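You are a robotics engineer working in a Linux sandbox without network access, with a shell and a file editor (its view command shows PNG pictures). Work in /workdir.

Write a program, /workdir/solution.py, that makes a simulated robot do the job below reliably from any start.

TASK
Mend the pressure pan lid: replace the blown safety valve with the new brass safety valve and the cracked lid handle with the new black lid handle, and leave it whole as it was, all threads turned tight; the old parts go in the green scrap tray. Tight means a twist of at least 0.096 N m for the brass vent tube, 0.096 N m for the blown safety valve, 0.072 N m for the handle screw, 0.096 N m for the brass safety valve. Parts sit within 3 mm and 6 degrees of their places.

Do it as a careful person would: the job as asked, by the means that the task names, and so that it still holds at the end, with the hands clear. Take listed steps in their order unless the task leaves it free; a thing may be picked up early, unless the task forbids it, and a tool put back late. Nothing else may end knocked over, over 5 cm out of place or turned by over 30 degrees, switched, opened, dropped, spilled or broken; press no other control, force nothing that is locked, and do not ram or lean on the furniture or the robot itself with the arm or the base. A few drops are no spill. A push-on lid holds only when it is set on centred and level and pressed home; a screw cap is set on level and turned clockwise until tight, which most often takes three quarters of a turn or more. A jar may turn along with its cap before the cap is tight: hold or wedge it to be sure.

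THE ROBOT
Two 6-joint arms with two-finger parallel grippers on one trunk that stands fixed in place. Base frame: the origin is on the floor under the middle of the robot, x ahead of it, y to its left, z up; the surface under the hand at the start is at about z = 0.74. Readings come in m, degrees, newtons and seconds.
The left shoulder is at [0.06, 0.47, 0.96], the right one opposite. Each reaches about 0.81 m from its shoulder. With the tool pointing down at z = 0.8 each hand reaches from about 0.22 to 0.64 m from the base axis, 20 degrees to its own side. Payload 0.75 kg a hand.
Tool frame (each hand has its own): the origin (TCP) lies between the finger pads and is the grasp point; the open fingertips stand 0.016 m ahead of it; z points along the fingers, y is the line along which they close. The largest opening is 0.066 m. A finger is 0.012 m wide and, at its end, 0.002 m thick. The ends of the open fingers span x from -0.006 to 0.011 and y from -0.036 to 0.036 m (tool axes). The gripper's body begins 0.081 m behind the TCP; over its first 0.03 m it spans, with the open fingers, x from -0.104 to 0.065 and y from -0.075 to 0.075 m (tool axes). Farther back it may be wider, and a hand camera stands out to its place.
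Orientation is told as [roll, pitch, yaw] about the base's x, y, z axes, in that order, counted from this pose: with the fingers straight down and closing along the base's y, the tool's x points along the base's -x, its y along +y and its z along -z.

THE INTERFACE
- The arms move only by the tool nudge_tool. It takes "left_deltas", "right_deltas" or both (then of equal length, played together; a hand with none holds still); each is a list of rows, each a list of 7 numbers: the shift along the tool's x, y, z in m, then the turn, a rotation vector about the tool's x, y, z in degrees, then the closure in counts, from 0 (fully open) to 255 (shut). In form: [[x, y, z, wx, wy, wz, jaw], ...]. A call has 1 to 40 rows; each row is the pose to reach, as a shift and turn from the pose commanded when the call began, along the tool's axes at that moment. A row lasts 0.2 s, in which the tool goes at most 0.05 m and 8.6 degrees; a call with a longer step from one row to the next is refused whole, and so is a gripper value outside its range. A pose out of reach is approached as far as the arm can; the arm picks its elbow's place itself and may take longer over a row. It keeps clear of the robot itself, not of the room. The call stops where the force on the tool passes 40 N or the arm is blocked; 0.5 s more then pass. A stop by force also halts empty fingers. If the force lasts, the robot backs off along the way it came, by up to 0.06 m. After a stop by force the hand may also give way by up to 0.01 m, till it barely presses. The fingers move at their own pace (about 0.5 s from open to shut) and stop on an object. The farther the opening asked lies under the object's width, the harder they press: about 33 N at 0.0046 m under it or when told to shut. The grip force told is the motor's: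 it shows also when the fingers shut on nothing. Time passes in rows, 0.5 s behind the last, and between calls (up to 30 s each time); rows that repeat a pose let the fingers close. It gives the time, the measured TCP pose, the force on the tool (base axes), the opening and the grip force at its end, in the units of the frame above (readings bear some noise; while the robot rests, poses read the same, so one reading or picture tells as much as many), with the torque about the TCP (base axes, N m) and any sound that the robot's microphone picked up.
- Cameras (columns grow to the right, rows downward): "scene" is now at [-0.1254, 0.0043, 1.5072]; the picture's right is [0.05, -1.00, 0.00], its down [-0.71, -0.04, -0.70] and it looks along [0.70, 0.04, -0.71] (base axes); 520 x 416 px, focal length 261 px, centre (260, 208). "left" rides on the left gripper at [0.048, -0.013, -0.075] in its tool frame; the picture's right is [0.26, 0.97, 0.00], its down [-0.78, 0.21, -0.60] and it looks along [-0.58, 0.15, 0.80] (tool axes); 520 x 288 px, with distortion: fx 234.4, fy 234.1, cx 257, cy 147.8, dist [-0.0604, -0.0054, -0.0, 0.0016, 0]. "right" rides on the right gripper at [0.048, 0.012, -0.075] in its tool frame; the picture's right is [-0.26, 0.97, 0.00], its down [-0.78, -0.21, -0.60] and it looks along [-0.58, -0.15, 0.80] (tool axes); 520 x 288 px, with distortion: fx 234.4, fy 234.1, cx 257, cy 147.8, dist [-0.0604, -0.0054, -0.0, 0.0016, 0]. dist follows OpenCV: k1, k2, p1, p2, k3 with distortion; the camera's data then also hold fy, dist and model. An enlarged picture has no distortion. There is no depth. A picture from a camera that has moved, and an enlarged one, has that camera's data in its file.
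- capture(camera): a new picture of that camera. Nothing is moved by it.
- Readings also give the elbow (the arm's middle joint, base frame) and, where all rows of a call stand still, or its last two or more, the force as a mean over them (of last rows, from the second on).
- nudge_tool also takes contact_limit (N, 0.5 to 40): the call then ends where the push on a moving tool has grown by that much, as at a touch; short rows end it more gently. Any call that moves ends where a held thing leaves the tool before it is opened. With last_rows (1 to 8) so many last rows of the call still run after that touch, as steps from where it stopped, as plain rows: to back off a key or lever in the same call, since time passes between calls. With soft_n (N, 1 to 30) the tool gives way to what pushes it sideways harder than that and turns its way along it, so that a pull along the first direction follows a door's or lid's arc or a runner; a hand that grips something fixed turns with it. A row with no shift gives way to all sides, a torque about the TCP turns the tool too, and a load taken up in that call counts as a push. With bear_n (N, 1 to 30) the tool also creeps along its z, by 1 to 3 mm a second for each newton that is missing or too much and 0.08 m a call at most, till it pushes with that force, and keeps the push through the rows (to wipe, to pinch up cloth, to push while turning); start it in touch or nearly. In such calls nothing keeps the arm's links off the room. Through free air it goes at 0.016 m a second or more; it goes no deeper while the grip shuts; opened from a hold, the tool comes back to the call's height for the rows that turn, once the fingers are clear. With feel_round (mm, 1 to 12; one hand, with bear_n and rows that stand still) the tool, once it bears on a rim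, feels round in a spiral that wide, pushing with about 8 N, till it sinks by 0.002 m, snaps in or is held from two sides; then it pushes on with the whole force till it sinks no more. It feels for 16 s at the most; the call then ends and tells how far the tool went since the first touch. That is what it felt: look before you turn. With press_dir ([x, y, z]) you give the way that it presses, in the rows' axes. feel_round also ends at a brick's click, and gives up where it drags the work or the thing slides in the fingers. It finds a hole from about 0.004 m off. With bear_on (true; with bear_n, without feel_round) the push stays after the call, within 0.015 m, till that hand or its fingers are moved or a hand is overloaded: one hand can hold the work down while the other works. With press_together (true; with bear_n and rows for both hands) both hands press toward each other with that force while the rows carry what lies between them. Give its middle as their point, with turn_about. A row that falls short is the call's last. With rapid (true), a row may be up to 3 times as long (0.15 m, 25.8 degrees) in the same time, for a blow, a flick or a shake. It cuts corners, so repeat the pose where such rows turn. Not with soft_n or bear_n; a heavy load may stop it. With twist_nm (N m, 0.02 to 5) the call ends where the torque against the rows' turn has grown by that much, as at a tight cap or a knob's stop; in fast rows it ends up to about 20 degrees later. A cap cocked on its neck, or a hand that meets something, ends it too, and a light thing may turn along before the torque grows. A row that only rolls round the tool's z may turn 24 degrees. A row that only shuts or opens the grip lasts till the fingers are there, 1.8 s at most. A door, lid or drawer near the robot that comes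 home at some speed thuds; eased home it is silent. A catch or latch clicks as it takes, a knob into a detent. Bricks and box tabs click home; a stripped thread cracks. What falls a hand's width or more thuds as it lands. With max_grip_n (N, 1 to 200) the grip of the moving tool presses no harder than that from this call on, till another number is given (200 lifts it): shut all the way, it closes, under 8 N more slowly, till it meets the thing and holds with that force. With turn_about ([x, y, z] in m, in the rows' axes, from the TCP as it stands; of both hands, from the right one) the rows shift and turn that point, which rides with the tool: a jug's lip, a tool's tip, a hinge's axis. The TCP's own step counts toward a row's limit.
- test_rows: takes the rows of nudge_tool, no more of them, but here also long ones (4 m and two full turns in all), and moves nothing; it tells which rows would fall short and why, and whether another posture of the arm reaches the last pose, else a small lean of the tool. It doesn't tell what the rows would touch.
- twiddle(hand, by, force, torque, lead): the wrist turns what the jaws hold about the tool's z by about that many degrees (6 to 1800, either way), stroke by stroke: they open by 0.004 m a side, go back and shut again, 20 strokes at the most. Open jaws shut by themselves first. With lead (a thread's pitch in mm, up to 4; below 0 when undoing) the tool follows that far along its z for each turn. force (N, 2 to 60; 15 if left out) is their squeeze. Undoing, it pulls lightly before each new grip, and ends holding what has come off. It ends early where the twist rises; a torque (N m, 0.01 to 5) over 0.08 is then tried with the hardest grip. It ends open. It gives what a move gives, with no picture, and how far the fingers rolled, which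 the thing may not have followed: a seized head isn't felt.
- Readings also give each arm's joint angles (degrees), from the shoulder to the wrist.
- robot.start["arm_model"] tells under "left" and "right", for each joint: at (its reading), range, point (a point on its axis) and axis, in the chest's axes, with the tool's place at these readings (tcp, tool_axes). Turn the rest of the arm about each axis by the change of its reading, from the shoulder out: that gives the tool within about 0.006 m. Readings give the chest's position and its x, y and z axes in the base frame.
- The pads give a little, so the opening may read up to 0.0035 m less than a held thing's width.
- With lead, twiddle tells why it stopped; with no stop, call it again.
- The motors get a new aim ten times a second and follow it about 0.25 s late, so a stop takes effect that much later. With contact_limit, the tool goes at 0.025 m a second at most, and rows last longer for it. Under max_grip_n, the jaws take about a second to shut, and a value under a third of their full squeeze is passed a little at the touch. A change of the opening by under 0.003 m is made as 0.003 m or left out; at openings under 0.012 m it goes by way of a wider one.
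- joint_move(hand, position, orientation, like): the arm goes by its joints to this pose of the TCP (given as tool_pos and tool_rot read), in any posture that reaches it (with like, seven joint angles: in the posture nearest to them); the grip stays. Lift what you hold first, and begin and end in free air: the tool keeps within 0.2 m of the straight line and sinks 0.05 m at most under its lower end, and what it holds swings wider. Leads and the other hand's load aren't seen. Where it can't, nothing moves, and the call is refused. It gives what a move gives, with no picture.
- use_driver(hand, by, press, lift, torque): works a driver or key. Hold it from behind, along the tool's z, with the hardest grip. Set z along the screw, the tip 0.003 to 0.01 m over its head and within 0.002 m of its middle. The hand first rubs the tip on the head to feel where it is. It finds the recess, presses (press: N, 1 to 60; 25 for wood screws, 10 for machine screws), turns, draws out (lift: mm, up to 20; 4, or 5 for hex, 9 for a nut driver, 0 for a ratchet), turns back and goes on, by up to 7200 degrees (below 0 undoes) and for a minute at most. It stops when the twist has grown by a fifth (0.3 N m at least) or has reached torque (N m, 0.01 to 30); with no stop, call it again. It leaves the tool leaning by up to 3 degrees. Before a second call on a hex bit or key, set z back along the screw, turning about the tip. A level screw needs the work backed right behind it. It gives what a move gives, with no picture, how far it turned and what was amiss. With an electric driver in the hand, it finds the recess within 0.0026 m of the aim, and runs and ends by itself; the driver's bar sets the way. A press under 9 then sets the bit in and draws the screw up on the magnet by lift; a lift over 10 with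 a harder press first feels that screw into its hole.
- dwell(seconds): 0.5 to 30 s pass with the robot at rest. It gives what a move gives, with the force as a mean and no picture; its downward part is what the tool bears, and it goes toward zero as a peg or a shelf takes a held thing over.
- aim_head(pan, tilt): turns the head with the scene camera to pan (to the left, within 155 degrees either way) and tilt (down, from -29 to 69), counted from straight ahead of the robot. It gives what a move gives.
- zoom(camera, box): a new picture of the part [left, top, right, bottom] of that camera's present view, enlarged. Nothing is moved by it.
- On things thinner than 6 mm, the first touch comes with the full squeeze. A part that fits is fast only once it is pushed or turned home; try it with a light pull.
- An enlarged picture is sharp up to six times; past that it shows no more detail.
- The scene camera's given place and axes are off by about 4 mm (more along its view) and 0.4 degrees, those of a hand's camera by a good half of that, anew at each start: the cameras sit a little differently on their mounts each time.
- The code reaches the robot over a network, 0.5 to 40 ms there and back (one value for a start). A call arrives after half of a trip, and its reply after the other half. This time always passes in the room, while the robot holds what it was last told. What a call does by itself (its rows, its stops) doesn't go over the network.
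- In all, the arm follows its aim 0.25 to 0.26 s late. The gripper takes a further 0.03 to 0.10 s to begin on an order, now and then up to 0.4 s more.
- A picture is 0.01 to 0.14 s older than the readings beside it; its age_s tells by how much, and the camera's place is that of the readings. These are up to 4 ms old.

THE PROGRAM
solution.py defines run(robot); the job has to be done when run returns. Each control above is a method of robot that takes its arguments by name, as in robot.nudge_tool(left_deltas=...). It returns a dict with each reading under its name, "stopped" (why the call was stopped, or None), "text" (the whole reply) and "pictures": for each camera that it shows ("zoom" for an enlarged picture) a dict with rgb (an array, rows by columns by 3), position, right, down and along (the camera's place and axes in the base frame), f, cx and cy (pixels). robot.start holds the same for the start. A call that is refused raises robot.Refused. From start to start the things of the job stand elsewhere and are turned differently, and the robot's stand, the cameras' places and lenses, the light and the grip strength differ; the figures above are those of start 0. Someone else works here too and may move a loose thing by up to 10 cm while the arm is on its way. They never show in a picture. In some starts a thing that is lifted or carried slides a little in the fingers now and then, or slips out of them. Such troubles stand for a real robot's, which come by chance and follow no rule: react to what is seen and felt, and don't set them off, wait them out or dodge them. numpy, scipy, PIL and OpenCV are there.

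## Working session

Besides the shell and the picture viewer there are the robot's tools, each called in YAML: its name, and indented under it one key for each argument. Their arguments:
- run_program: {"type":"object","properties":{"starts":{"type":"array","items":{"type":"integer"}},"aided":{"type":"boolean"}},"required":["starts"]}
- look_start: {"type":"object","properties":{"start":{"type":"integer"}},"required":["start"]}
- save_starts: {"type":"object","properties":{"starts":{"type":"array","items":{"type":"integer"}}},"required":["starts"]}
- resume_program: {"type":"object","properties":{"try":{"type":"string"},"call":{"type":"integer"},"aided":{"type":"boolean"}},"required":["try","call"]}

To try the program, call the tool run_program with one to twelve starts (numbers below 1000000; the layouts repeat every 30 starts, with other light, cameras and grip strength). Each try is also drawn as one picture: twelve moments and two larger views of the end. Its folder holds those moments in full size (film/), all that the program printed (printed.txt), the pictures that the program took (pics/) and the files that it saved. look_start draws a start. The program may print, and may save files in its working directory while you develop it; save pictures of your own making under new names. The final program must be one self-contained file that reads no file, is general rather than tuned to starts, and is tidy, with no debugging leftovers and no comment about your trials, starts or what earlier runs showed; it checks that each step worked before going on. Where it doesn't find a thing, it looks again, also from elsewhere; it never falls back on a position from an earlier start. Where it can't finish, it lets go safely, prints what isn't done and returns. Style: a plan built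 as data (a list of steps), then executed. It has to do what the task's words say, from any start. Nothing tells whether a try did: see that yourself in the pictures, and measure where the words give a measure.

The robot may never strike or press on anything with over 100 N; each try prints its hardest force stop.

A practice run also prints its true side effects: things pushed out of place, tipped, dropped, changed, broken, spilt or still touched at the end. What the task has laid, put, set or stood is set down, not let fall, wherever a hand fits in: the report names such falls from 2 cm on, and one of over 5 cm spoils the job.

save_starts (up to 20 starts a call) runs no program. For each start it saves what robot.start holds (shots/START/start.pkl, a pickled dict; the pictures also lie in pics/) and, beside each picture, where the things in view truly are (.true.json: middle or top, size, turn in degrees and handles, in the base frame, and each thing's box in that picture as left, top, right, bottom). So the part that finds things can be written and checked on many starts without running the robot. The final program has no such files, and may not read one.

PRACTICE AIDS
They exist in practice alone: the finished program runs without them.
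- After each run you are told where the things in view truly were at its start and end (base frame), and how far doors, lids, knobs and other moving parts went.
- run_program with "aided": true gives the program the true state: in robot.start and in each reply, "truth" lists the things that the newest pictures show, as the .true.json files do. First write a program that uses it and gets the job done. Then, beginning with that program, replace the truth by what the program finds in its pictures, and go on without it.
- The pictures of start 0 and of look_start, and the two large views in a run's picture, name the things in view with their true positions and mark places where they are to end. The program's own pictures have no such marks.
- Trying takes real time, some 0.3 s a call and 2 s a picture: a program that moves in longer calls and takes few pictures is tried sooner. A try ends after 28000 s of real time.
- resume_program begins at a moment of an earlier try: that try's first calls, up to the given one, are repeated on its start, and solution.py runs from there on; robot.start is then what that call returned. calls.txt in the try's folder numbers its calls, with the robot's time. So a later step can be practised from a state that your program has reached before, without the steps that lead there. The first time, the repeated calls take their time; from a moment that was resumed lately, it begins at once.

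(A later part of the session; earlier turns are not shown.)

```bash
cd /workdir && wc -l src/*.py exp/*.py tools/*.py && cat mk.sh res.sh && cat src/10_geom.py src/20_vision.py
```

```text
   205 src/10_geom.py
   255 src/20_vision.py
    69 src/30_models.py
   393 src/40_arm.py
   118 src/50_things.py
   201 src/60_bench.py
   305 src/70_handling.py
   243 src/80_job.py
    55 src/90_plan.py
     2 exp/blob.py
   138 exp/dev.py
    27 exp/e1.py
     3 exp/opt.py
    32 exp/truth.py
     6 tools/base.py
    51 tools/bundle.py
    21 tools/calls.py
    11 tools/draw.py
    12 tools/layouts.py
    71 tools/mock.py
    61 tools/mocklib.py
    18 tools/mont.py
    19 tools/rec.py
    33 tools/rp.py
  2349 total
#!/bin/bash
cat src/*.py exp/dev.py "$@" > solution.py; python3 -c "import ast;ast.parse(open('solution.py').read())"
#!/bin/bash
# res.sh run key first files...   builds solution.py with the saved state embedded
run=$1; key=$2; first=$3; shift; shift; shift
python3 - "$run" "$key" "$first" <<'PY'
import pickle,sys,base64
D=pickle.load(open(f'/workdir/runs/{sys.argv[1]}/calls.pkl','rb')); S=D['states']
k=sys.argv[2]; k=int(k) if k.isdigit() else k
print('resume at call',pickle.loads(S[k])['call'])
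open('/workdir/exp/blob.py','w').write('SAVED=pickle.loads(base64.b64decode(%r))\nFIRST[0]=%d\n'%(base64.b64encode(pickle.dumps(dict(state=S[k],begin=D['begin']))),int(sys.argv[3])))
PY
./mk.sh exp/blob.py "$@"
from collections import Counter, namedtuple
from copy import copy
from itertools import product
from operator import attrgetter

import cv2
import numpy as np
from scipy.spatial import ConvexHull
from scipy.spatial.transform import Rotation

MM = 0.001
TABLE = 0.74
UP = np.array([0.0, 0.0, 1.0])
DOWNWARD = np.diag([-1.0, 1.0, -1.0])


# ---------------------------------------------------------------- poses (4 x 4 matrices)

def turn(degrees):
    """Rotation matrix of a rotation vector in degrees."""
    return cv2.Rodrigues(np.radians(np.asarray(degrees, float)))[0]


def turn_of(rot):
    """Rotation vector in degrees of a rotation matrix."""
    axis = np.array([rot[2, 1] - rot[1, 2], rot[0, 2] - rot[2, 0], rot[1, 0] - rot[0, 1]]) / 2
    sine, cosine = np.sqrt(axis @ axis), (np.trace(rot) - 1) / 2
    if sine < 1e-6 and cosine < 0:
        return Rotation.from_matrix(rot).as_rotvec(degrees=True)
    return axis * np.degrees(np.arctan2(sine, cosine) / sine if sine > 0 else 1.0)


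def pose(pos=(0, 0, 0), rot=None):
    out = np.eye(4)
    out[:3, 3] = pos
    if rot is not None:
        out[:3, :3] = rot
    return out


def shift(x=0.0, y=0.0, z=0.0):
    return pose((x, y, z))


def spin(degrees):
    return pose(rot=turn((0, 0, degrees)))


def flat(x, y, z, yaw):
    return pose((x, y, z), turn((0, 0, yaw)))


def inv(a):
    return pose(-a[:3, :3].T @ a[:3, 3], a[:3, :3].T)


def carry(a, points):
    return np.asarray(points, float) @ a[:3, :3].T + a[:3, 3]


def yaw_of(a):
    return float(np.degrees(np.arctan2(a[1, 0], a[0, 0])))


def wrap(degrees, period=360.0):
    return (degrees + period / 2) % period - period / 2


def unit(v):
    v = np.asarray(v, float)
    return v / np.maximum(np.linalg.norm(v, axis=-1, keepdims=True), 1e-12)


def angle_between(a, b):
    return float(np.degrees(np.arccos(np.clip(unit(a) @ unit(b), -1, 1))))


def align(a, b):
    """The least rotation that takes direction a to direction b."""
    axis = np.cross(unit(a), unit(b))
    if np.linalg.norm(axis) < 1e-9:
        axis = np.cross(unit(a), (0.6, 0.8, 0.01))
    return turn(unit(axis) * angle_between(a, b))


def twist(step, about):
    """The motion of a shift (m) and a turn (degrees) about a point."""
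    rot = turn(step[3:])
    return pose(about - rot @ about + step[:3], rot)


def twist_of(motion, about):
    return np.r_[carry(motion, about) - about, turn_of(motion[:3, :3])]


# ---------------------------------------------------------------- shapes (given in mm)

class Solid:
    """A convex body. Its outline counts as an edge, and so does every fold sharper than `fold`.
    One without weight isn't looked for; one that doesn't block is hollow."""

    def __init__(self, points, fold=28.0, weight=1.0, blocks=True):
        self.points = np.asarray(points, float) * MM
        self.weight, self.blocks = weight, blocks
        hull = ConvexHull(self.points)
        face, corner = np.nonzero(hull.neighbors > np.arange(len(hull.neighbors))[:, None])
        other = hull.neighbors[face, corner]
        normals = hull.equations[:, :3]
        bend = np.degrees(np.arccos(np.clip((normals[face] * normals[other]).sum(1), -1, 1)))
        real = bend > 0.05
        face, corner, other = face[real], corner[real], other[real]
        self.starts = self.points[hull.simplices[face, (corner + 1) % 3]]
        self.ends = self.points[hull.simplices[face, (corner + 2) % 3]]
        self.sides = hull.equations[face], hull.equations[other]
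        self.sharp = bend[real] > fold
        self.planes = hull.equations[np.unique(hull.equations.round(6), axis=0, return_index=True)[1]]
        self.middle = (self.points.min(0) + self.points.max(0)) / 2
        self.radius = np.linalg.norm(self.points - self.middle, axis=1).max()

    def moved(self, by):
        other, back = copy(self), inv(by)
        for name in ("points", "starts", "ends", "middle"):
            setattr(other, name, carry(by, getattr(self, name)))
        other.sides, other.planes = [side @ back for side in self.sides], self.planes @ back
        return other

    def edges(self, eye):
        first, second = (side[:, :3] @ eye + side[:, 3] > 0 for side in self.sides)
        seen = (first != second) | (first & self.sharp)
        return self.starts[seen], self.ends[seen]

    def hides(self, eye, points, margin):
        rays = points - eye
        way = unit(rays)
        near = np.linalg.norm(np.cross(way, self.middle - eye), axis=1) < self.radius + abs(margin)
        out = np.zeros(len(points), bool)
        if near.any():
            slope = rays[near] @ self.planes[:, :3].T
            slope[np.abs(slope) < 1e-12] = 1e-12
            at = -(self.planes[:, :3] @ eye + self.planes[:, 3] - margin) / slope
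            enter = np.where(slope < 0, at, 0.0).max(1)
            out[near] = enter < np.where(slope > 0, at, 1.0).min(1)
        return out

    def depth(self, points):
        """How far each point lies outside (at least), or inside where negative."""
        return (points @ self.planes[:, :3].T + self.planes[:, 3]).max(1)


class Ring:
    """A circle drawn on a surface that faces up, such as the rim of a hole."""

    blocks = False

    def __init__(self, x, y, z, radius, weight=1.0):
        self.points = np.array(circle(radius, z, x, y, 64)) * MM
        self.normal, self.weight = UP, weight

    def moved(self, by):
        other = copy(self)
        other.points, other.normal = carry(by, self.points), by[:3, :3] @ self.normal
        return other

    def edges(self, eye):
        keep = slice(None) if (eye - self.points[0]) @ self.normal > 0 else slice(0)
        return self.points[keep], np.roll(self.points, 1, 0)[keep]


def circle(radius, z, x=0.0, y=0.0, n=48):
    return [(x + radius * np.cos(a), y + radius * np.sin(a), z) for a in np.arange(n) * 2 * np.pi / n]


def lathe(profile, x=0.0, y=0.0, n=48, **options):
    return Solid([p for radius, z in profile for p in circle(radius, z, x, y, n)], **options)


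def box(x0, x1, half_y, z0, z1, y=0.0, **options):
    return Solid([(x, y + side, z) for x in (x0, x1) for side in (-half_y, half_y) for z in (z0, z1)], **options)


def rounded(corners, radius, **options):
    """The hull of balls round the given points: only its outline shows."""
    ball = [(radius * np.cos(e) * np.cos(a), radius * np.cos(e) * np.sin(a), radius * np.sin(e))
            for e in np.radians(np.arange(-90, 91, 30)) for a in np.radians(np.arange(0, 360, 30))]
    return Solid((np.array(corners, float)[:, None] + ball).reshape(-1, 3), fold=180.0, **options)


def moved(model, by):
    return [part.moved(by) for part in model]


def samples(model, step):
    """Points along the edges of a model, about a step apart."""
    points = np.vstack([np.linspace(a, b, int(np.linalg.norm(b - a) / step * 2) + 2)
                        for part in model if part.blocks for a, b in zip(part.starts, part.ends)])
    return points[np.unique((points / step).round(), axis=0, return_index=True)[1]]


def clearance(solids, points, most):
    """How far the points stay from the solids and the table, up to `most`."""
    least, low, high = min(most, points[:, 2].min() - TABLE), points.min(0) - most, points.max(0) + most
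    for solid in solids:
        if (solid.middle + solid.radius > low).all() and (solid.middle - solid.radius < high).all():
            least = min(least, solid.depth(points).min())
    return least


# ---------------------------------------------------------------- pictures and edge fitting

GOOD, FAIR = 0.55, 0.35


class View:
    """One picture with the pose of its camera in the frame that the models are placed in."""

    def __init__(self, picture, camera=None):
        self.rgb = np.asarray(picture["rgb"])
        self.height, self.width = self.rgb.shape[:2]
        axes = np.array([picture["right"], picture["down"], picture["along"]], float).T
        u, _, v = np.linalg.svd(axes)
        self.camera = pose(picture["position"], u @ v) if camera is None else camera
        self.focal = np.array([picture["f"], picture.get("fy") or picture["f"]], float)
        self.centre = np.array([picture["cx"], picture["cy"]], float)
        dist = picture.get("dist")
        self.dist = np.zeros(5) if dist is None else np.asarray(dist, float)
        self.smooth = cv2.GaussianBlur(self.rgb.astype(np.float32), (0, 0), 0.8)

    @property
    def eye(self):
        return self.camera[:3, 3]

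    def bend(self, xy):
        k1, k2, p1, p2, k3 = self.dist
        x, y = xy[..., 0], xy[..., 1]
        r2 = np.minimum(x * x + y * y, 3.0)
        gain = 1 + r2 * (k1 + r2 * (k2 + r2 * k3))
        return np.stack([x * gain + 2 * p1 * x * y + p2 * (r2 + 2 * x * x),
                         y * gain + p1 * (r2 + 2 * y * y) + 2 * p2 * x * y], -1)

    def project(self, points):
        local = (np.asarray(points, float) - self.eye) @ self.camera[:3, :3]
        return self.bend(local[..., :2] / np.maximum(local[..., 2:], 1e-4)) * self.focal + self.centre

    def rays(self, pixels):
        seen = (np.asarray(pixels, float) - self.centre) / self.focal
        xy = seen.copy()
        for _ in range(8):
            xy += seen - self.bend(xy)
        return np.concatenate([xy, np.ones_like(xy[..., :1])], -1) @ self.camera[:3, :3].T

    def at_height(self, pixels, z):
        rays = self.rays(pixels)
        return self.eye + rays * (z - self.eye[2]) / np.minimum(rays[..., 2:], -1e-6)

    def scale(self, point):
        """Pixels per metre at a point."""
        return self.focal[0] / max((point - self.eye) @ self.camera[:3, 2], 0.01)

    def inside(self, pixels, margin=0.0):
        return ((pixels > margin) & (pixels < np.array([self.width, self.height]) - margin)).all(-1)

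    def from_above(self, middle, half, grain):
        """The same picture as a camera here that looks straight down shows it, round a point."""
        focal, size = (self.eye[2] - middle[2]) / grain, int(2 * half / grain)
        centre = size / 2 + (middle - self.eye)[[1, 0]] / grain
        data = dict(position=self.eye, right=(0, -1, 0), down=(-1, 0, 0), along=-UP, f=focal, cx=centre[0], cy=centre[1])
        grid = np.stack(np.meshgrid(np.arange(size), np.arange(size)), -1) + 0.5
        points = View(dict(data, rgb=self.rgb)).at_height(grid, middle[2])
        return View(dict(data, rgb=self.read(self.rgb, self.project(points))))

    def read(self, image, pixels):
        where = (np.asarray(pixels) - 0.5).astype(np.float32)
        return cv2.remap(image, where[..., 0], where[..., 1], cv2.INTER_LINEAR, borderMode=cv2.BORDER_REPLICATE)


class Outline:
    """Points on those edges of a placed model that a view shows, in the model's frame."""

    def __init__(self, view, model, place, others=(), spacing=4.0, most=700):
        eye = carry(inv(place), view.eye)
        starts, ends, weights = [], [], []
        for part in model:
            if part.weight > 0:
                a, b = part.edges(eye)
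                starts.append(a), ends.append(b), weights.append(np.full(len(a), part.weight))
        starts, ends, weights = (np.concatenate(x) for x in (starts, ends, weights))
        a, b = view.project(carry(place, starts)), view.project(carry(place, ends))
        size = np.array([view.width, view.height])
        outside = (np.maximum(a, b) < 0).any(1) | (np.minimum(a, b) > size).any(1)
        lengths = np.where(outside, 0.0, np.minimum(np.linalg.norm(b - a, axis=1), 2000.0))
        total = np.cumsum(lengths)
        marks = np.arange(0.5, total[-1] if len(total) else 0.0, max(spacing, lengths.sum() / (2 * most)))
        edge = np.searchsorted(total, marks)
        along = (1 - (total[edge] - marks) / lengths[edge])[:, None]
        points = starts[edge] + along * (ends - starts)[edge]
        keep = view.inside(view.project(carry(place, points)), 3)
        keep &= ~hidden(view.eye, carry(place, points), [(model, place)], -0.12 * MM)
        for other, where, margin in others:
            keep &= ~hidden(view.eye, carry(place, points), [(other, where)], margin)
        self.view = view
        self.points, self.weights = points[keep], weights[edge][keep]
        self.tangents = unit((ends - starts)[edge][keep])

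    def in_picture(self, place):
        pixels = self.view.project(carry(place, self.points))
        along = unit(self.view.project(carry(place, self.points + 1e-4 * self.tangents)) - pixels)
        return pixels, along, along[:, ::-1] * (1, -1)

    def match(self, place, spread):
        """For each point the likeliest edge near it: where it is, its normal and how clear it is."""
        reach = int(np.clip(2.5 * spread, 3, 40)) + 2
        pixels, along, across = self.in_picture(place)
        line = pixels[:, None] + across[:, None] * np.arange(-reach - 1, reach + 2)[:, None]
        colour = sum(self.view.read(self.view.smooth, line + step * along[:, None]) for step in (-1.5, 0, 1.5)) / 3
        strength, steep = (np.sqrt(((x[:, 2:] - x[:, :-2]) ** 2).mean(2)) for x in (tone_of(colour), colour))
        strength *= self.view.inside(line[:, 1:-1], 1)
        mid, before, after = strength[:, 3:-3], strength[:, 2:-4], strength[:, 4:-2]
        clear = np.clip(mid - 0.025, 0, None) / (mid + 0.06) * (mid >= before) * (mid > after)
        best = (clear * np.exp(-0.5 * (np.arange(3 - reach, reach - 2) / spread) ** 2)).argmax(1)
        rows, top = np.arange(len(pixels)), best + 3
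        for _ in range(2):
            top = top - 1 + np.stack([steep[rows, top + k] for k in (-1, 0, 1)]).argmax(0)
        before, mid, after = (steep[rows, top + k] for k in (-1, 0, 1))
        offsets = top - reach + np.clip(0.5 * (after - before) / np.maximum(2 * mid - before - after, 1e-6), -0.5, 0.5)
        return pixels + across * offsets[:, None], across, clear[rows, best]


def tone_of(colour):
    return np.log(colour + 22)


def hidden(eye, points, bodies, margin):
    out = np.zeros(len(points), bool)
    for model, place in bodies:
        back = inv(place)
        local_eye, local = carry(back, eye), carry(back, points)
        for part in model:
            if part.blocks and len(points):
                out |= part.hides(local_eye, local, margin)
    return out


class Fit:
    """A model's fitted place. `score` is the share of its edges that the pictures confirm, and `doubt`
    the covariance of the place, along and round its own axes at the point `about`."""

    def __init__(self, place, score=0.0, count=0, about=None, doubt=None):
        self.place, self.score, self.count, self.about, self.doubt = place, score, count, about, doubt


def doubts(shift_by, turn_by, axes=np.eye(3)):
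    """The covariance of a place that is unsure along (m) and round (degrees) three axes."""
    both = np.kron(np.eye(2), axes)
    return both @ np.diag(np.r_[np.broadcast_to(shift_by, 3), np.broadcast_to(turn_by, 3)] ** 2 + 1e-12) @ both.T


def fit(views, model, place, doubt, about=(0, 0, 0), others=(), start=2.0 * MM, expected=None):
    """Slide a model onto its edges. `doubt` is how far it may stray from `expected`, along and round its
    own axes at the point `about`; `start` is how far off its edges may be at first."""
    about, slack = np.asarray(about, float), np.linalg.cholesky(doubt)
    expected = place if expected is None else expected
    probes = np.diag([1e-5] * 3 + [1e-2] * 3)
    outlines = []
    for step, share in enumerate((1, 1, 0.7, 0.5, 0.35, 0.25, 0.15, 0.1, 0.05, 0, 0)):
        if step % 4 == 0:
            outlines = [o for o in (Outline(v, model or v.model, place, others) for v in views) if len(o.points) > 3]
        if not outlines:
            return Fit(place, about=about, doubt=doubt)
        slopes, misses, weights, spreads, worths = [], [], [], [], []
        for outline in outlines:
            scale = outline.view.scale(carry(place, about))
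            spread = max(share * start * scale, 1.0, 0.2 * MM * scale)
            goal, across, clear = outline.match(place, spread)
            pixels = outline.view.project(carry(place, outline.points))
            nudged = [outline.view.project(carry(place @ twist(p, about), outline.points)) for p in probes]
            slopes.append(np.stack([((n - pixels) * across).sum(1) for n in nudged], 1) / probes.diagonal())
            misses.append(((goal - pixels) * across).sum(1))
            weights.append(clear * outline.weights)
            spreads.append(np.full(len(clear), spread))
            worths.append(np.full(len(clear), min(0.15, 50 / len(clear))))
        slope, miss, weight, spread, worth = (np.concatenate(x) for x in (slopes, misses, weights, spreads, worths))
        strayed = np.linalg.solve(slack, twist_of(inv(expected) @ place, about))
        move, scaled = np.zeros(6), slope @ slack
        for _ in range(4):
            trust = worth * weight / (spread ** 2 * 0.5 + (miss - slope @ move) ** 2)
            left = np.linalg.inv(scaled.T @ (scaled * trust[:, None]) + np.eye(6))
            move = slack @ left @ (scaled.T @ (trust * miss) - strayed)
        place = place @ twist(move, about)
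    full = np.concatenate([o.weights for o in outlines])
    score = (np.minimum(weight * 2, full) * (np.abs(miss - slope @ move) < 1.2 * spread)).sum() / full.sum()
    return Fit(place, float(score), len(miss), about, slack @ left @ slack.T)


def responses(view, shrink):
    """For eight directions, how clearly an edge runs across each at every pixel of the shrunk picture."""
    small = cv2.resize(tone_of(view.smooth), None, fx=1 / shrink, fy=1 / shrink, interpolation=cv2.INTER_AREA)
    gx, gy = (cv2.Sobel(small, cv2.CV_32F, dx, 1 - dx) / 4 for dx in (1, 0))
    xx, xy, yy = (gx * gx).mean(2), (gx * gy).mean(2), (gy * gy).mean(2)
    strength = np.sqrt(xx + yy)
    clear = np.clip(strength - 0.02, 0, None) / (strength + 0.07)
    maps = []
    for a in np.arange(8) * np.pi / 8:
        share = (xx * np.cos(a) ** 2 + xy * np.sin(2 * a) + yy * np.sin(a) ** 2) / (xx + yy + 1e-9)
        maps.append((clear * (share ** 3 - 0.3)).astype(np.float32))
    return maps


def seek(view, model, places, reach, about=(0, 0, 0), others=(), grain=0.8 * MM, keep=3, level=False):
    """Slide the outline of each trial place across the picture by up to `reach`; gives the best places."""
    scale = view.scale(carry(places[0], about))
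    shrink = max(1, int(round(grain * scale)))
    span = int(np.ceil(reach * scale / shrink))
    maps = [np.pad(m, span + 1) for m in responses(view, shrink)]
    found = []
    for place in places:
        outline = Outline(view, model, place, others, spacing=max(3.0, 1.5 * shrink), most=250)
        if len(outline.points) < 8:
            continue
        pixels, _, across = outline.in_picture(place)
        bins = np.round(np.arctan2(across[:, 1], across[:, 0]) * 8 / np.pi).astype(int) % 8
        total = np.zeros((2 * span + 1,) * 2, np.float32)
        for (u, v), k, weight in zip((pixels / shrink).astype(int) + 1, bins, outline.weights):
            total += weight * maps[k][v:v + 2 * span + 1, u:u + 2 * span + 1]
        total /= outline.weights.sum()
        for _ in range(keep):
            v, u = np.unravel_index(total.argmax(), total.shape)
            point = carry(place, about)
            pixel = view.project(point) + (np.array([u, v]) - span) * shrink
            there = (view.at_height(pixel, point[2]) if level
                     else view.eye + view.rays(pixel) * view.focal[0] / view.scale(point))
            found.append((float(total[v, u]), pose(there - point) @ place))
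            total[max(v - 2, 0):v + 3, max(u - 2, 0):u + 3] = -1
    return sorted(found, key=lambda f: -f[0])[:keep]


def find(views, model, place, doubt, about, others):
    """Seek a model as far round a place as the doubt allows, then fit it."""
    spread = np.sqrt(np.diag(doubt))
    reach = float(np.clip(3 * spread[:3].max(), 3 * MM, 35 * MM))
    shown = views[0].height / views[0].scale(carry(place, about))
    size = min(max(np.abs(part.points - about).max() for part in model), shown / 2)
    grain = max(reach / 14, np.radians(spread[3:].max()) * size / 12, 0.3 * MM)
    pitch = np.degrees(2.5 * grain / size)
    turns = [np.zeros(3)] + [np.eye(3)[axis] * sign * k * pitch for axis in range(3) for sign in (-1, 1)
                             for k in range(1, 1 + int(2.5 * spread[3 + axis] / pitch))]
    trials = [place @ twist(np.r_[0, 0, 0, t], about) for t in turns]
    starts = [place] + [p for _, p in seek(views[0], model, trials, reach, about, others, grain, keep=2)]
    fits = [fit(views, model, start, doubt, about, others, min(4 * grain, 0.15 * size), place) for start in starts]
    return max(fits, key=lambda f: f.score)


def find_any(views, model, place, guesses, about, others):
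    """`find` with ever wider doubts, till the fit is good. Gives the best fit and which doubt led to it."""
    fits = []
    for doubt in guesses:
        fits.append(find(views, model, place, doubt, about, others))
        if fits[-1].score > GOOD:
            break
    which = int(np.argmax([seen.score - 0.04 * k for k, seen in enumerate(fits)]))
    return fits[which], which
```

```bash
cd /workdir && cat src/30_models.py src/40_arm.py
```

```text
# ---------------------------------------------------------------- the things, in mm
# Every part of the lid is drawn where it sits on the whole lid: origin on the table under the lid's
# middle, x along the handle. Screws and valves have their origin under the middle of the head.

def sections(*cuts):
    return [(x, side * y, z) for x, y, heights in cuts for side in (-1, 1) for z in heights]


def pair(corners, opening, **options):
    return [Solid([(x, side * (opening / MM / 2 + y), z) for x, y, z in corners], **options) for side in (-1, 1)]


def basin(half_x, half_y, corner, wall, top):
    """A tray: its outline, its floor and its four walls."""
    outline = [p for x in (-1, 1) for y in (-1, 1) for z in (0, top)
               for p in circle(corner, z, x * (half_x - corner), y * (half_y - corner), 24)]
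    return ([Solid(outline, blocks=False), box(-half_x + 3, half_x - 3, half_y - 3, 0, 4, weight=0)]
            + [box(side * half_x, side * (half_x - wall), half_y - corner / 2, 0, top, weight=0) for side in (-1, 1)]
            + [box(corner / 2 - half_x, half_x - corner / 2, wall / 2, 0, top, side * (half_y - wall / 2), weight=0)
               for side in (-1, 1)])


FINGER_END = [(-1.7, -0.07, 16), (8.34, -0.07, 16), (-1.7, 1.5, 16), (8.34, 1.5, 16)]
FINGER_TIP = FINGER_END + [(-12.2, 2.8, -14), (13, 2.8, -14), (-4, 19, -14), (14.2, 14.8, -14)]
FINGER = FINGER_END + [(-30.4, 7.8, -66), (21.1, 7.8, -66), (-8, 49.3, -66), (24.4, 37.8, -66)]
KNUCKLE = [(x, y, z) for y in (9, 27) for x, z in ((15, -24.5), (21.5, -39), (27.7, -51), (12, -70), (0, -70))]
FINGER_POINTS = np.vstack([samples(pair(FINGER_TIP, 0)[1:], 3.5 * MM), samples(pair(FINGER, 0)[1:] + pair(KNUCKLE, 0)[1:], 12 * MM)])
BODY_POINTS = MM * np.array([(x, y, -74) for x in np.linspace(-110, 70, 10) for y in np.linspace(-80, 80, 7)]
                            + [(x, y, -115) for x in (-110, 70) for y in np.linspace(-80, 80, 7)]
                            + [(x, y, -57) for x in (45, 70) for y in (-35, 0, 35)])
TIP = np.array([0.0, 0.0, 16 * MM])


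def fingers(opening):
    return pair(FINGER_TIP, opening, fold=180)


def hand(opening):
    return pair(FINGER, opening, weight=0) + pair(KNUCKLE, opening, weight=0)


def hand_points(opening):
    finger = FINGER_POINTS + (0, opening / 2, 0)
    return np.vstack([finger, finger * (1, -1, 1), BODY_POINTS])


SCREW = [lathe([(4.5, 0), (4.5, 2.8), (3.64, 4)]), Ring(0, 0, 4, 2.75), lathe([(2, -18), (2.5, -17.3), (2.5, 0)], fold=60)]
VALVE = [lathe([(10.35, 0), (10.35, 10.9)], n=6), lathe([(4.45, 10.9), (4.45, 12)]), lathe([(3.9, -7), (3.9, 0)])]
GUARD = [box(77, 121, 13, 50, 52), box(121, 123, 16.8, 50, 72)] + [Ring(x, 0, 52, 3.33) for x in (86, 110)]
HANDLE = [box(74, 124, 15, 36, 50),
          rounded(sections((36, 9.24, (53.2, 54.4)), (71.1, 11.94, (53.2, 54.4))), 3),
          rounded(sections((127.5, 10.7, (36.1, 46)), (160.6, 8.07, (36.1, 46))), 4),
          rounded(sections((160.6, 8.07, (36.1, 46)), (242, 11.4, (36.1, 46)), (247.4, 9.25, (36.1, 46)),
                           (250.9, 5.7, (36.1, 46))), 4),
          rounded(sections((235.9, 7.55, (3, 36)), (245.2, 7.55, (3, 36))), 3)]
HANDLE += [Ring(x, 0, 50, 3.16) for x in (86, 110)]
LID = [lathe([(98.3, 0), (98.3, 17.9)], n=96), lathe([(88.05, 20.3), (75.1, 26.6)], n=96),
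       lathe([(11, 26.7), (9.5, 36.4)]), lathe([(10.5, 28.7), (9.53, 36.4)], 46), Ring(46, 0, 36.4, 4.4),
       box(75.4, 121.8, 13.55, 21, 36), lathe([(14.67, 46.7), (14.67, 67.85), (7.8, 71.4)]), lathe([(7.8, 71.4), (7.8, 80.7)])]
LID += [part for x in (86, 110) for part in (lathe([(4.82, 36), (4.82, 39.8), (4, 41.45)], x), Ring(x, 0, 41.45, 2.6))]
RACK_TOP, RACK_HOLES = 19.0, ((-30.3, 3.1), (-70.4, 3.1), (-115.5, 4.45))
TRAY = basin(160, 110, 17, 5, 12.5) + [box(-134, -12.3, 13, 4, RACK_TOP), box(-66.3, -50.6, 19.5, 4, 40, 65.5)]
TRAY += [Ring(x, 0, RACK_TOP, radius, weight=2) for x, radius in RACK_HOLES]
SCRAP = basin(150, 80, 14, 4, 30)
DRIVER = moved([lathe([(10, -101), (15.5, -95), (16, -55), (14, -30), (10.5, -17)], n=24, fold=180),
                lathe([(10.5, -17), (11, -5), (7, 0)], n=24, fold=180), lathe([(2.5, 0), (2.5, 102)], n=12, fold=180)],
               pose((0, 0, 13 * MM), turn((0, 93.4, 0))))


# ---------------------------------------------------------------- the arms

JOINTS = [0, 1, 3, 4, 5, 6]
LEAD_UP = np.array([0.10, 0.52, 0.32, 0.10, 0.12, 0.10])
LEAD_DOWN = np.array([0.10, 0.98, 0.30, 0.10, 0.12, 0.10])
LEAD_AT_REST = (LEAD_UP - LEAD_DOWN) / 2
SOFTNESS = np.array([0.1, 0.22, 0.18, 0.0, 0.0, 0.0])
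OFFSET_DOUBT = np.array([1.0, 1.0, 1.0, 2.0, 2.0, 2.0])
STICK = np.array([0.08, 0.12, 0.12, 0.10, 0.10, 0.10])
JOINT_CHOICES = [[j for j in range(6) if k >> j & 1] for k in range(1, 64)]
SHUT = 255.0
WRIST = np.array([0.0, 0.0, -0.2])


def jaw_for(opening):
    return float(np.interp(opening / MM, [0.0, 11.8, 14.0, 26.9, 45.1, 66.1], [SHUT, 210, 200, 150, 80, 0]))


class Trouble(Exception):
    """A step did not work."""


class Link:
    """Calls the robot and keeps its newest readings."""

    def __init__(self, robot):
        self.robot, self.now, self.arms = robot, robot.start, []

    def call(self, control, **arguments):
        reply = getattr(self.robot, control)(**arguments)
        if "left_tool_pos" in reply:
            self.now = reply
            for arm in self.arms:
                arm.read()
        return reply

    def picture(self, camera):
        return self.call("capture", camera=camera)["pictures"][camera]

    def enlarged(self, camera, lens, point, span):
        """A picture that is about `span` high at a point. `lens` is the camera's whole view."""
        times = min(lens.height / (span * lens.scale(point)), 6.0)
        if times < 1.1:
            return self.picture(camera)
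        half = np.array([lens.width, lens.height]) / times / 2
        middle = np.clip(lens.project(point), half, (lens.width, lens.height) - half)
        corners = [float(x) for x in (*(middle - half), *(middle + half))]
        return self.call("zoom", camera=camera, box=corners)["pictures"]["zoom"]


class Chain:
    """The kinematics of one arm, angles in degrees."""

    def __init__(self, model, chest):
        self.zero = np.array(model["at"])[JOINTS]
        self.limits = np.array(model["range"])[JOINTS]
        self.points = carry(chest, np.array(model["point"])[JOINTS])
        self.axes = unit(np.array(model["axis"])[JOINTS]) @ chest[:3, :3].T
        u, _, v = np.linalg.svd(np.array(model["tool_axes"]).T)
        self.end = chest @ pose(model["tcp"], u @ v)

    def walk(self, joints):
        """The tool's pose, and a point on each joint's axis with its direction."""
        motion, points, axes = np.eye(4), [], []
        for point, axis, angle in zip(self.points, self.axes, joints - self.zero):
            points.append(carry(motion, point)), axes.append(motion[:3, :3] @ axis)
            rot = turn(axis * angle)
            motion = motion @ pose(point - rot @ point, rot)
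        return motion @ self.end, np.array(points), np.array(axes)

    def forward(self, joints):
        return self.walk(joints)[0]

    def slopes(self, joints, point):
        """How a point that rides with the tool shifts (m) and turns (degrees) for a degree of each joint."""
        _, points, axes = self.walk(joints)
        return np.vstack([np.radians(np.cross(axes, point - points)).T, axes.T])

    def solve(self, goal, joints):
        """The joint angles nearest to the given ones that reach a pose, or None."""
        joints, weights = np.array(joints, float), np.array([300.0] * 3 + [1.0] * 3)
        for _ in range(25):
            here = self.forward(joints)
            miss = twist_of(goal @ inv(here), here[:3, 3]) * weights
            if np.abs(miss).max() < 2e-3:
                return joints
            slopes = self.slopes(joints, here[:3, 3]) * weights[:, None]
            step = np.linalg.solve(slopes.T @ slopes + 1e-4 * np.eye(6), slopes.T @ miss)
            joints += step * min(1.0, 20 / max(np.abs(step).max(), 1e-9))
        return None


def between(a, b, share):
    return pose(a[:3, 3] + share * (b[:3, 3] - a[:3, 3]),
                turn(share * turn_of(b[:3, :3] @ a[:3, :3].T)) @ a[:3, :3])


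def gap(a, b):
    """How far two poses lie apart, in m and in degrees."""
    return np.linalg.norm(a[:3, 3] - b[:3, 3]), np.linalg.norm(turn_of(a[:3, :3].T @ b[:3, :3]))


class Arm:
    """One arm with its hand and camera.

    The joints truly stand a few degrees off their readings; `offsets` is learnt from every look at a
    thing that lies level. They also stick, so `aim`, their command, is kept ahead of them."""

    def __init__(self, link, side):
        self.link, self.side = link, side
        start = link.robot.start
        chest = pose(start["chest position"], np.array(start["chest axes"], float).T)
        self.chain = Chain(start["arm_model"][side], chest)
        self.offsets, self.doubt = np.zeros(6), np.diag(OFFSET_DOUBT ** 2)
        self.learnt_at = None
        self.jaw, self.touching, self.calibrated = 0.0, False, False
        self.read()
        self.lens = View(start["pictures"][side])
        self.mount = inv(self.told) @ self.lens.camera
        self.aim = self.joints + self.felt_lead()
        link.arms.append(self)

    def reading(self, name):
        return np.array(self.link.now[f"{self.side}_{name}"], float)

    def read(self):
        rot = Rotation.from_euler("xyz", self.reading("tool_rot"), degrees=True).as_matrix() @ DOWNWARD
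        self.told = pose(self.reading("tool_pos"), rot)
        angles = self.reading("joint angles")[JOINTS]
        solved = self.chain.solve(self.told, angles)
        self.joints = angles if solved is None else solved
        self.opening = float(self.reading("opening"))
        self.force = self.reading("mean force" if f"{self.side}_mean force" in self.link.now else "wrist_force")
        self.torque = float(-self.reading("torque") @ rot[:, 2])

    def felt_lead(self):
        """How far the commands lead the joints, by the force reading. Friction shows in it only by half."""
        wrist = self.chain.walk(self.joints)[1][4]
        torques = -np.degrees(self.force @ self.chain.slopes(self.joints, wrist)[:3])
        return SOFTNESS * torques * (1 if self.touching else 2)

    @property
    def place(self):
        return self.chain.forward(self.joints + self.offsets)

    def distance(self, points):
        """How far points lie from the shoulder, seen from above."""
        return np.linalg.norm((points - self.chain.points[0])[..., :2], axis=-1)

    def joints_for(self, goal, near):
        joints = self.chain.solve(goal, near + self.offsets)
        return None if joints is None else joints - self.offsets

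    def posture(self, goal):
        """The joint angles that reach a pose with the elbow up and the wrist bent down, or None."""
        chain, joints = self.chain, self.chain.zero.copy()
        if self.distance(carry(goal, WRIST)) > 0.59:
            return None
        bearings = [np.degrees(np.arctan2(*(a[:3, 3] - chain.points[0])[1::-1])) for a in (chain.end, goal)]
        joints[0] += (bearings[1] - bearings[0]) * np.sign(chain.axes[0][2])
        here, _, axes = chain.walk(joints)
        rest = goal[:3, :3] @ (align(here[:3, 2], goal[:3, 2]) @ here[:3, :3]).T
        joints[5] += turn_of(rest) @ goal[:3, 2] * np.sign(axes[5] @ here[:3, 2])
        joints = self.joints_for(goal, joints)
        if joints is None:
            return None
        joints[5] = wrap(joints[5])
        inside = (joints > chain.limits[:, 0] + 4) & (joints < chain.limits[:, 1] - 4)
        return joints if inside.all() and joints[2] > 25 and joints[4] > 8 and abs(joints[3]) < 110 else None

    def strain(self, goal):
        """How awkward a pose is for the arm: 0 where it is easy, infinite out of reach."""
        joints = self.posture(goal)
        if joints is None:
            return np.inf
        over = np.array([72 - joints[2], joints[2] - 140, 35 - joints[4], joints[4] - 110,
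                         abs(joints[3]) - 55, abs(joints[5]) - 145])
        return float(((np.maximum(over, 0) / 12) ** 2).sum() + (joints[5] / 250) ** 2)

    # ------------------------------------------------------------ moving

    def set_jaw(self, opening):
        if opening is not None:
            self.jaw = jaw_for(opening)

    def play(self, aims, jaws=None, **options):
        """One call through the given joint commands. Gives why it was stopped, or None."""
        back = inv(self.chain.forward(self.aim))
        steps = [back @ self.chain.forward(aim) for aim in aims]
        jaws = [self.jaw] * len(aims) if jaws is None else jaws
        rows = [[float(x) for x in (*step[:3, 3], *turn_of(step[:3, :3]), jaw)] for step, jaw in zip(steps, jaws)]
        stopped = self.link.call("nudge_tool", **{f"{self.side}_deltas": rows}, **options)["stopped"]
        lead = self.felt_lead()
        if not stopped:
            asked = aims[-1] - self.joints
            lead = asked if self.touching else np.where(SOFTNESS > 0, (asked + lead) / 2, np.clip(asked, -LEAD_UP, LEAD_UP))
        self.aim = self.joints + lead
        return stopped

    def run(self, aims, jaws=None):
        stopped = self.play(aims, jaws)
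        if stopped:
            raise Trouble(f"the {self.side} arm stopped: {stopped}")

    def route(self, goals, pace, turn_pace):
        """Joint commands along straight lines through the goals, each joint led by what it sticks."""
        aims, here, joints, lead = [], self.place, self.joints, self.aim - self.joints
        for goal in goals:
            length, angle = gap(here, goal)
            rows = int(max(1, np.ceil(length / pace), np.ceil(angle / turn_pace)))
            for row in range(1, rows + 1):
                reached = self.joints_for(between(here, goal, row / rows), joints)
                if reached is None:
                    raise Trouble(f"a place is out of the {self.side} arm's reach")
                way = reached - joints
                lead = lead + np.minimum(np.abs(way) * rows / 0.1, 1) * (np.where(way > 0, LEAD_UP, -LEAD_DOWN) - lead)
                aims.append(reached + lead)
                joints = reached
            here = goal
        return aims

    def move(self, *goals, opening=None, pace=0.025, turn_pace=6.0):
        self.set_jaw(opening)
        self.touching = False
        aims = self.route(goals, pace, turn_pace)
        for part in np.array_split(np.array(aims), int(np.ceil(len(aims) / 24))):
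            self.run(list(part))

    def push(self, newtons):
        """What the joint commands must lead by to press straight down."""
        return -newtons * SOFTNESS * np.degrees(self.chain.slopes(self.joints, self.told[:3, 3])[2])

    def bear(self, newtons=0.0):
        """Take the strain off the joints, so that they don't creep on, and leave a push straight down."""
        self.touching = newtons > 0
        self.play([self.joints + LEAD_AT_REST + self.push(newtons)] * 3)

    def step(self, chosen, by, rows=1):
        """Turn only the chosen joints."""
        aim, way = self.joints + LEAD_AT_REST, np.zeros(6)
        aim[chosen] = self.joints[chosen] + np.where(by > 0, LEAD_UP[chosen], -LEAD_DOWN[chosen])
        way[chosen] = by
        rows = max(rows, int(np.ceil(np.abs(by).sum() / 3)))
        self.run([aim + way * min(row / rows, 1) for row in range(rows + 2)])

    def slopes(self, point):
        return self.chain.slopes(self.joints + self.offsets, carry(self.place, point))

    def miss(self, goal, point):
        """The shift and turn, in the base frame, that would take a point of the tool to its goal."""
        return twist_of(goal @ inv(self.place), carry(self.place, point))

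    def settle(self, goal, point=TIP, within=1.2 * MM):
        """Small steps, each by the joints that suit it best, till the tool is near its goal."""
        self.touching = False
        weights = np.array([1 / within] * 3 + [1.5] * 3)
        for _ in range(4):
            want, slopes = self.miss(goal, point) * weights, self.slopes(point) * weights[:, None]
            if np.abs(want).max() < 1:
                break
            options = []
            for chosen in JOINT_CHOICES:
                part = slopes[:, chosen]
                step = np.linalg.lstsq(part, want, rcond=None)[0]
                options.append((((part @ step - want) ** 2).sum() + ((part * STICK[chosen]) ** 2).sum(), chosen, step))
            _, chosen, step = min(options, key=lambda option: option[0])
            self.step(chosen, 0.9 * step)

    def line_up(self, goal, point=TIP, sinking=False, within=0.35 * MM):
        """Turn the wrist, which hardly sticks, till a point of the tool is right over its goal, or till
        `sink` would take it there."""
        self.touching = False
        weights = np.array([1 / within, 1 / within, 2.5])
        for _ in range(7):
            miss, slopes = self.miss(goal, point), self.slopes(point)
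            way = slopes[:, 1] / slopes[2, 1] if sinking else np.eye(6)[2]
            miss = (miss - way * miss[2])[[0, 1, 5]] * weights
            slopes = (slopes - np.outer(way, slopes[2]))[[0, 1, 5], 3:] * weights[:, None]
            if np.abs(miss).max() < 1:
                break
            by = np.linalg.solve(slopes.T @ slopes + 0.3 * np.eye(3), slopes.T @ miss)
            useful = np.abs(by) * np.linalg.norm(slopes, axis=0) > 0.4
            if useful.any():
                self.step(np.arange(3, 6)[useful], by[useful])

    def height(self, point=TIP):
        return carry(self.place, point)[2]

    def plumb(self, level, point=TIP):
        """Take a point straight up or down to a height, by the shoulder and the wrist alone."""
        way = level - self.height(point)
        self.touching = False
        by = np.linalg.lstsq(self.slopes(point)[:3, [1, 3, 4]], way * UP, rcond=0.05)[0]
        self.step([1, 3, 4], by, rows=1 + int(abs(way) / (3 * MM)))

    def sink(self, level, point=TIP, spare=0.0):
        """Lower a point to a height by the shoulder alone, pressing lightly on what stops it. Gives how
        far above that height it stays."""
        for extra in (0.0, spare):
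            way = level - self.height(point)
            if way < -0.3 * MM:
                self.touching = True
                self.step([1], np.array([(way - extra) / self.slopes(point)[2, 1]]), rows=1 + int(-way / (2.5 * MM)))
        return self.height(point) - level

    def grip(self, opening):
        """Move only the fingers. Gives the opening reached."""
        self.set_jaw(opening)
        self.play([self.aim] * 2)
        return self.opening

    def rolled(self, degrees):
        """The present command with the hand rolled clockwise, as seen from above."""
        _, _, axes = self.chain.walk(self.joints)
        return self.aim + np.r_[np.zeros(5), degrees * np.sign(axes[5] @ self.told[:3, 2])]

    def roll_rows(self, start, end, jaw, pace=23.5, push=0.0):
        steps = max(1, int(np.ceil(abs(end - start) / pace)))
        return [(self.rolled(start + (end - start) * (k + 1) / steps) + push, jaw) for k in range(steps)]

    def strokes(self, starts, end):
        """For each start: roll there with open fingers, grip and roll to `end`, in degrees from the present roll.
        Ends holding. Gives why it was stopped, or None."""
        rows, angle = [], 0.0
        for start in starts:
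            rows += self.roll_rows(angle, angle, self.jaw) + self.roll_rows(angle, start, self.jaw) + self.roll_rows(start, start, SHUT)
            rows += self.roll_rows(start, end, SHUT) + self.roll_rows(end, end, SHUT)
            angle = end
        return self.play(*zip(*rows))

    def roll(self, degrees, pace=23.5, **options):
        """Roll clockwise and stay. Gives why the roll was stopped, or None."""
        aims = [aim for aim, _ in self.roll_rows(0.0, degrees, self.jaw, pace)]
        return self.play(aims + aims[-1:], **options)

    # ------------------------------------------------------------ seeing

    def views(self, point, *spans):
        """Pictures that are about so high at a point."""
        self.lens.camera = self.place @ self.mount
        return [View(self.link.enlarged(self.side, self.lens, point, span), self.lens.camera) for span in spans]

    def in_view(self):
        """The hand, as something that hides other things."""
        return hand(self.opening), self.place, 1.0 * MM

    def sight(self, views, model, place, about, strays, others):
        """Fit a thing that lies level, and improve the joint offsets by it. Each of `strays` is a guess at
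        how far (m, degrees) it may lie from `place`; the later ones serve where the first fits poorly."""
        doubt = np.zeros((10, 10))
        doubt[:6, :6] = self.doubt
        if self.learnt_at is not None:
            travel = np.abs(self.joints - self.learnt_at)
            doubt[:6, :6] += np.diag(0.02 ** 2 + (0.004 * travel) ** 2 + (0.002 * travel[:5].sum()) ** 2)
        slopes = np.zeros((6, 10))
        slopes[:, :6] = -self.chain.slopes(self.joints + self.offsets, carry(place, about))
        slopes[:3, 6:9], slopes[5, 9] = np.eye(3), 1.0
        slopes = np.kron(np.eye(2), place[:3, :3].T) @ slopes
        priors = [doubt + np.diag([0.0] * 6 + [far, far, 0.4 * MM, turned]) ** 2 for far, turned in strays]
        spreads = [slopes @ prior @ slopes.T + doubts(0.2 * MM, 0.1) for prior in priors]
        seen, which = find_any(views, model, place, spreads, about, others)
        if seen.score < FAIR:
            return seen
        gain = priors[which] @ slopes.T @ np.linalg.inv(spreads[which])
        change = gain @ twist_of(inv(place) @ seen.place, about)
        self.doubt = (priors[which] - gain @ (spreads[which] - seen.doubt) @ gain.T)[:6, :6]
        before = self.place
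        self.offsets, self.learnt_at = self.offsets + change[:6], self.joints
        for view in views:
            view.camera = self.place @ self.mount
        found = self.place @ inv(before) @ seen.place
        level = spin(yaw_of(found))
        seen.place = pose(carry(found, about) - carry(level, about)) @ level
        return seen

    def calibrate(self):
        """Find how the camera sits on its mount, from how it sees the fingers."""
        about, groups = np.array([0.003, 0, 0.016]), []
        for opening in (0.014, 0.05):
            self.grip(opening)
            tips = [about] if opening < 0.02 else [about + (0, side * self.opening / 2, 0) for side in (-1, 1)]
            views = [self.views(carry(self.place, tip - (0, 0, 0.006)), 0.034)[0] for tip in tips]
            for view in views:
                view.camera, view.model = self.mount, fingers(self.opening)
            groups += views
        tries = [fit(groups, None, place, doubts(3 * MM, 0.25), self.mount[:3, 3], expected=np.eye(4), start=3 * MM)
                 for _, place in seek(groups[0], groups[0].model, [np.eye(4)], 7 * MM, about, grain=0.3 * MM)]
        best = max(tries, key=lambda f: f.score)
        if best.score < FAIR:
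            raise Trouble(f"the {self.side} camera does not show the fingers clearly")
        self.mount, self.calibrated = inv(best.place) @ self.mount, True
```

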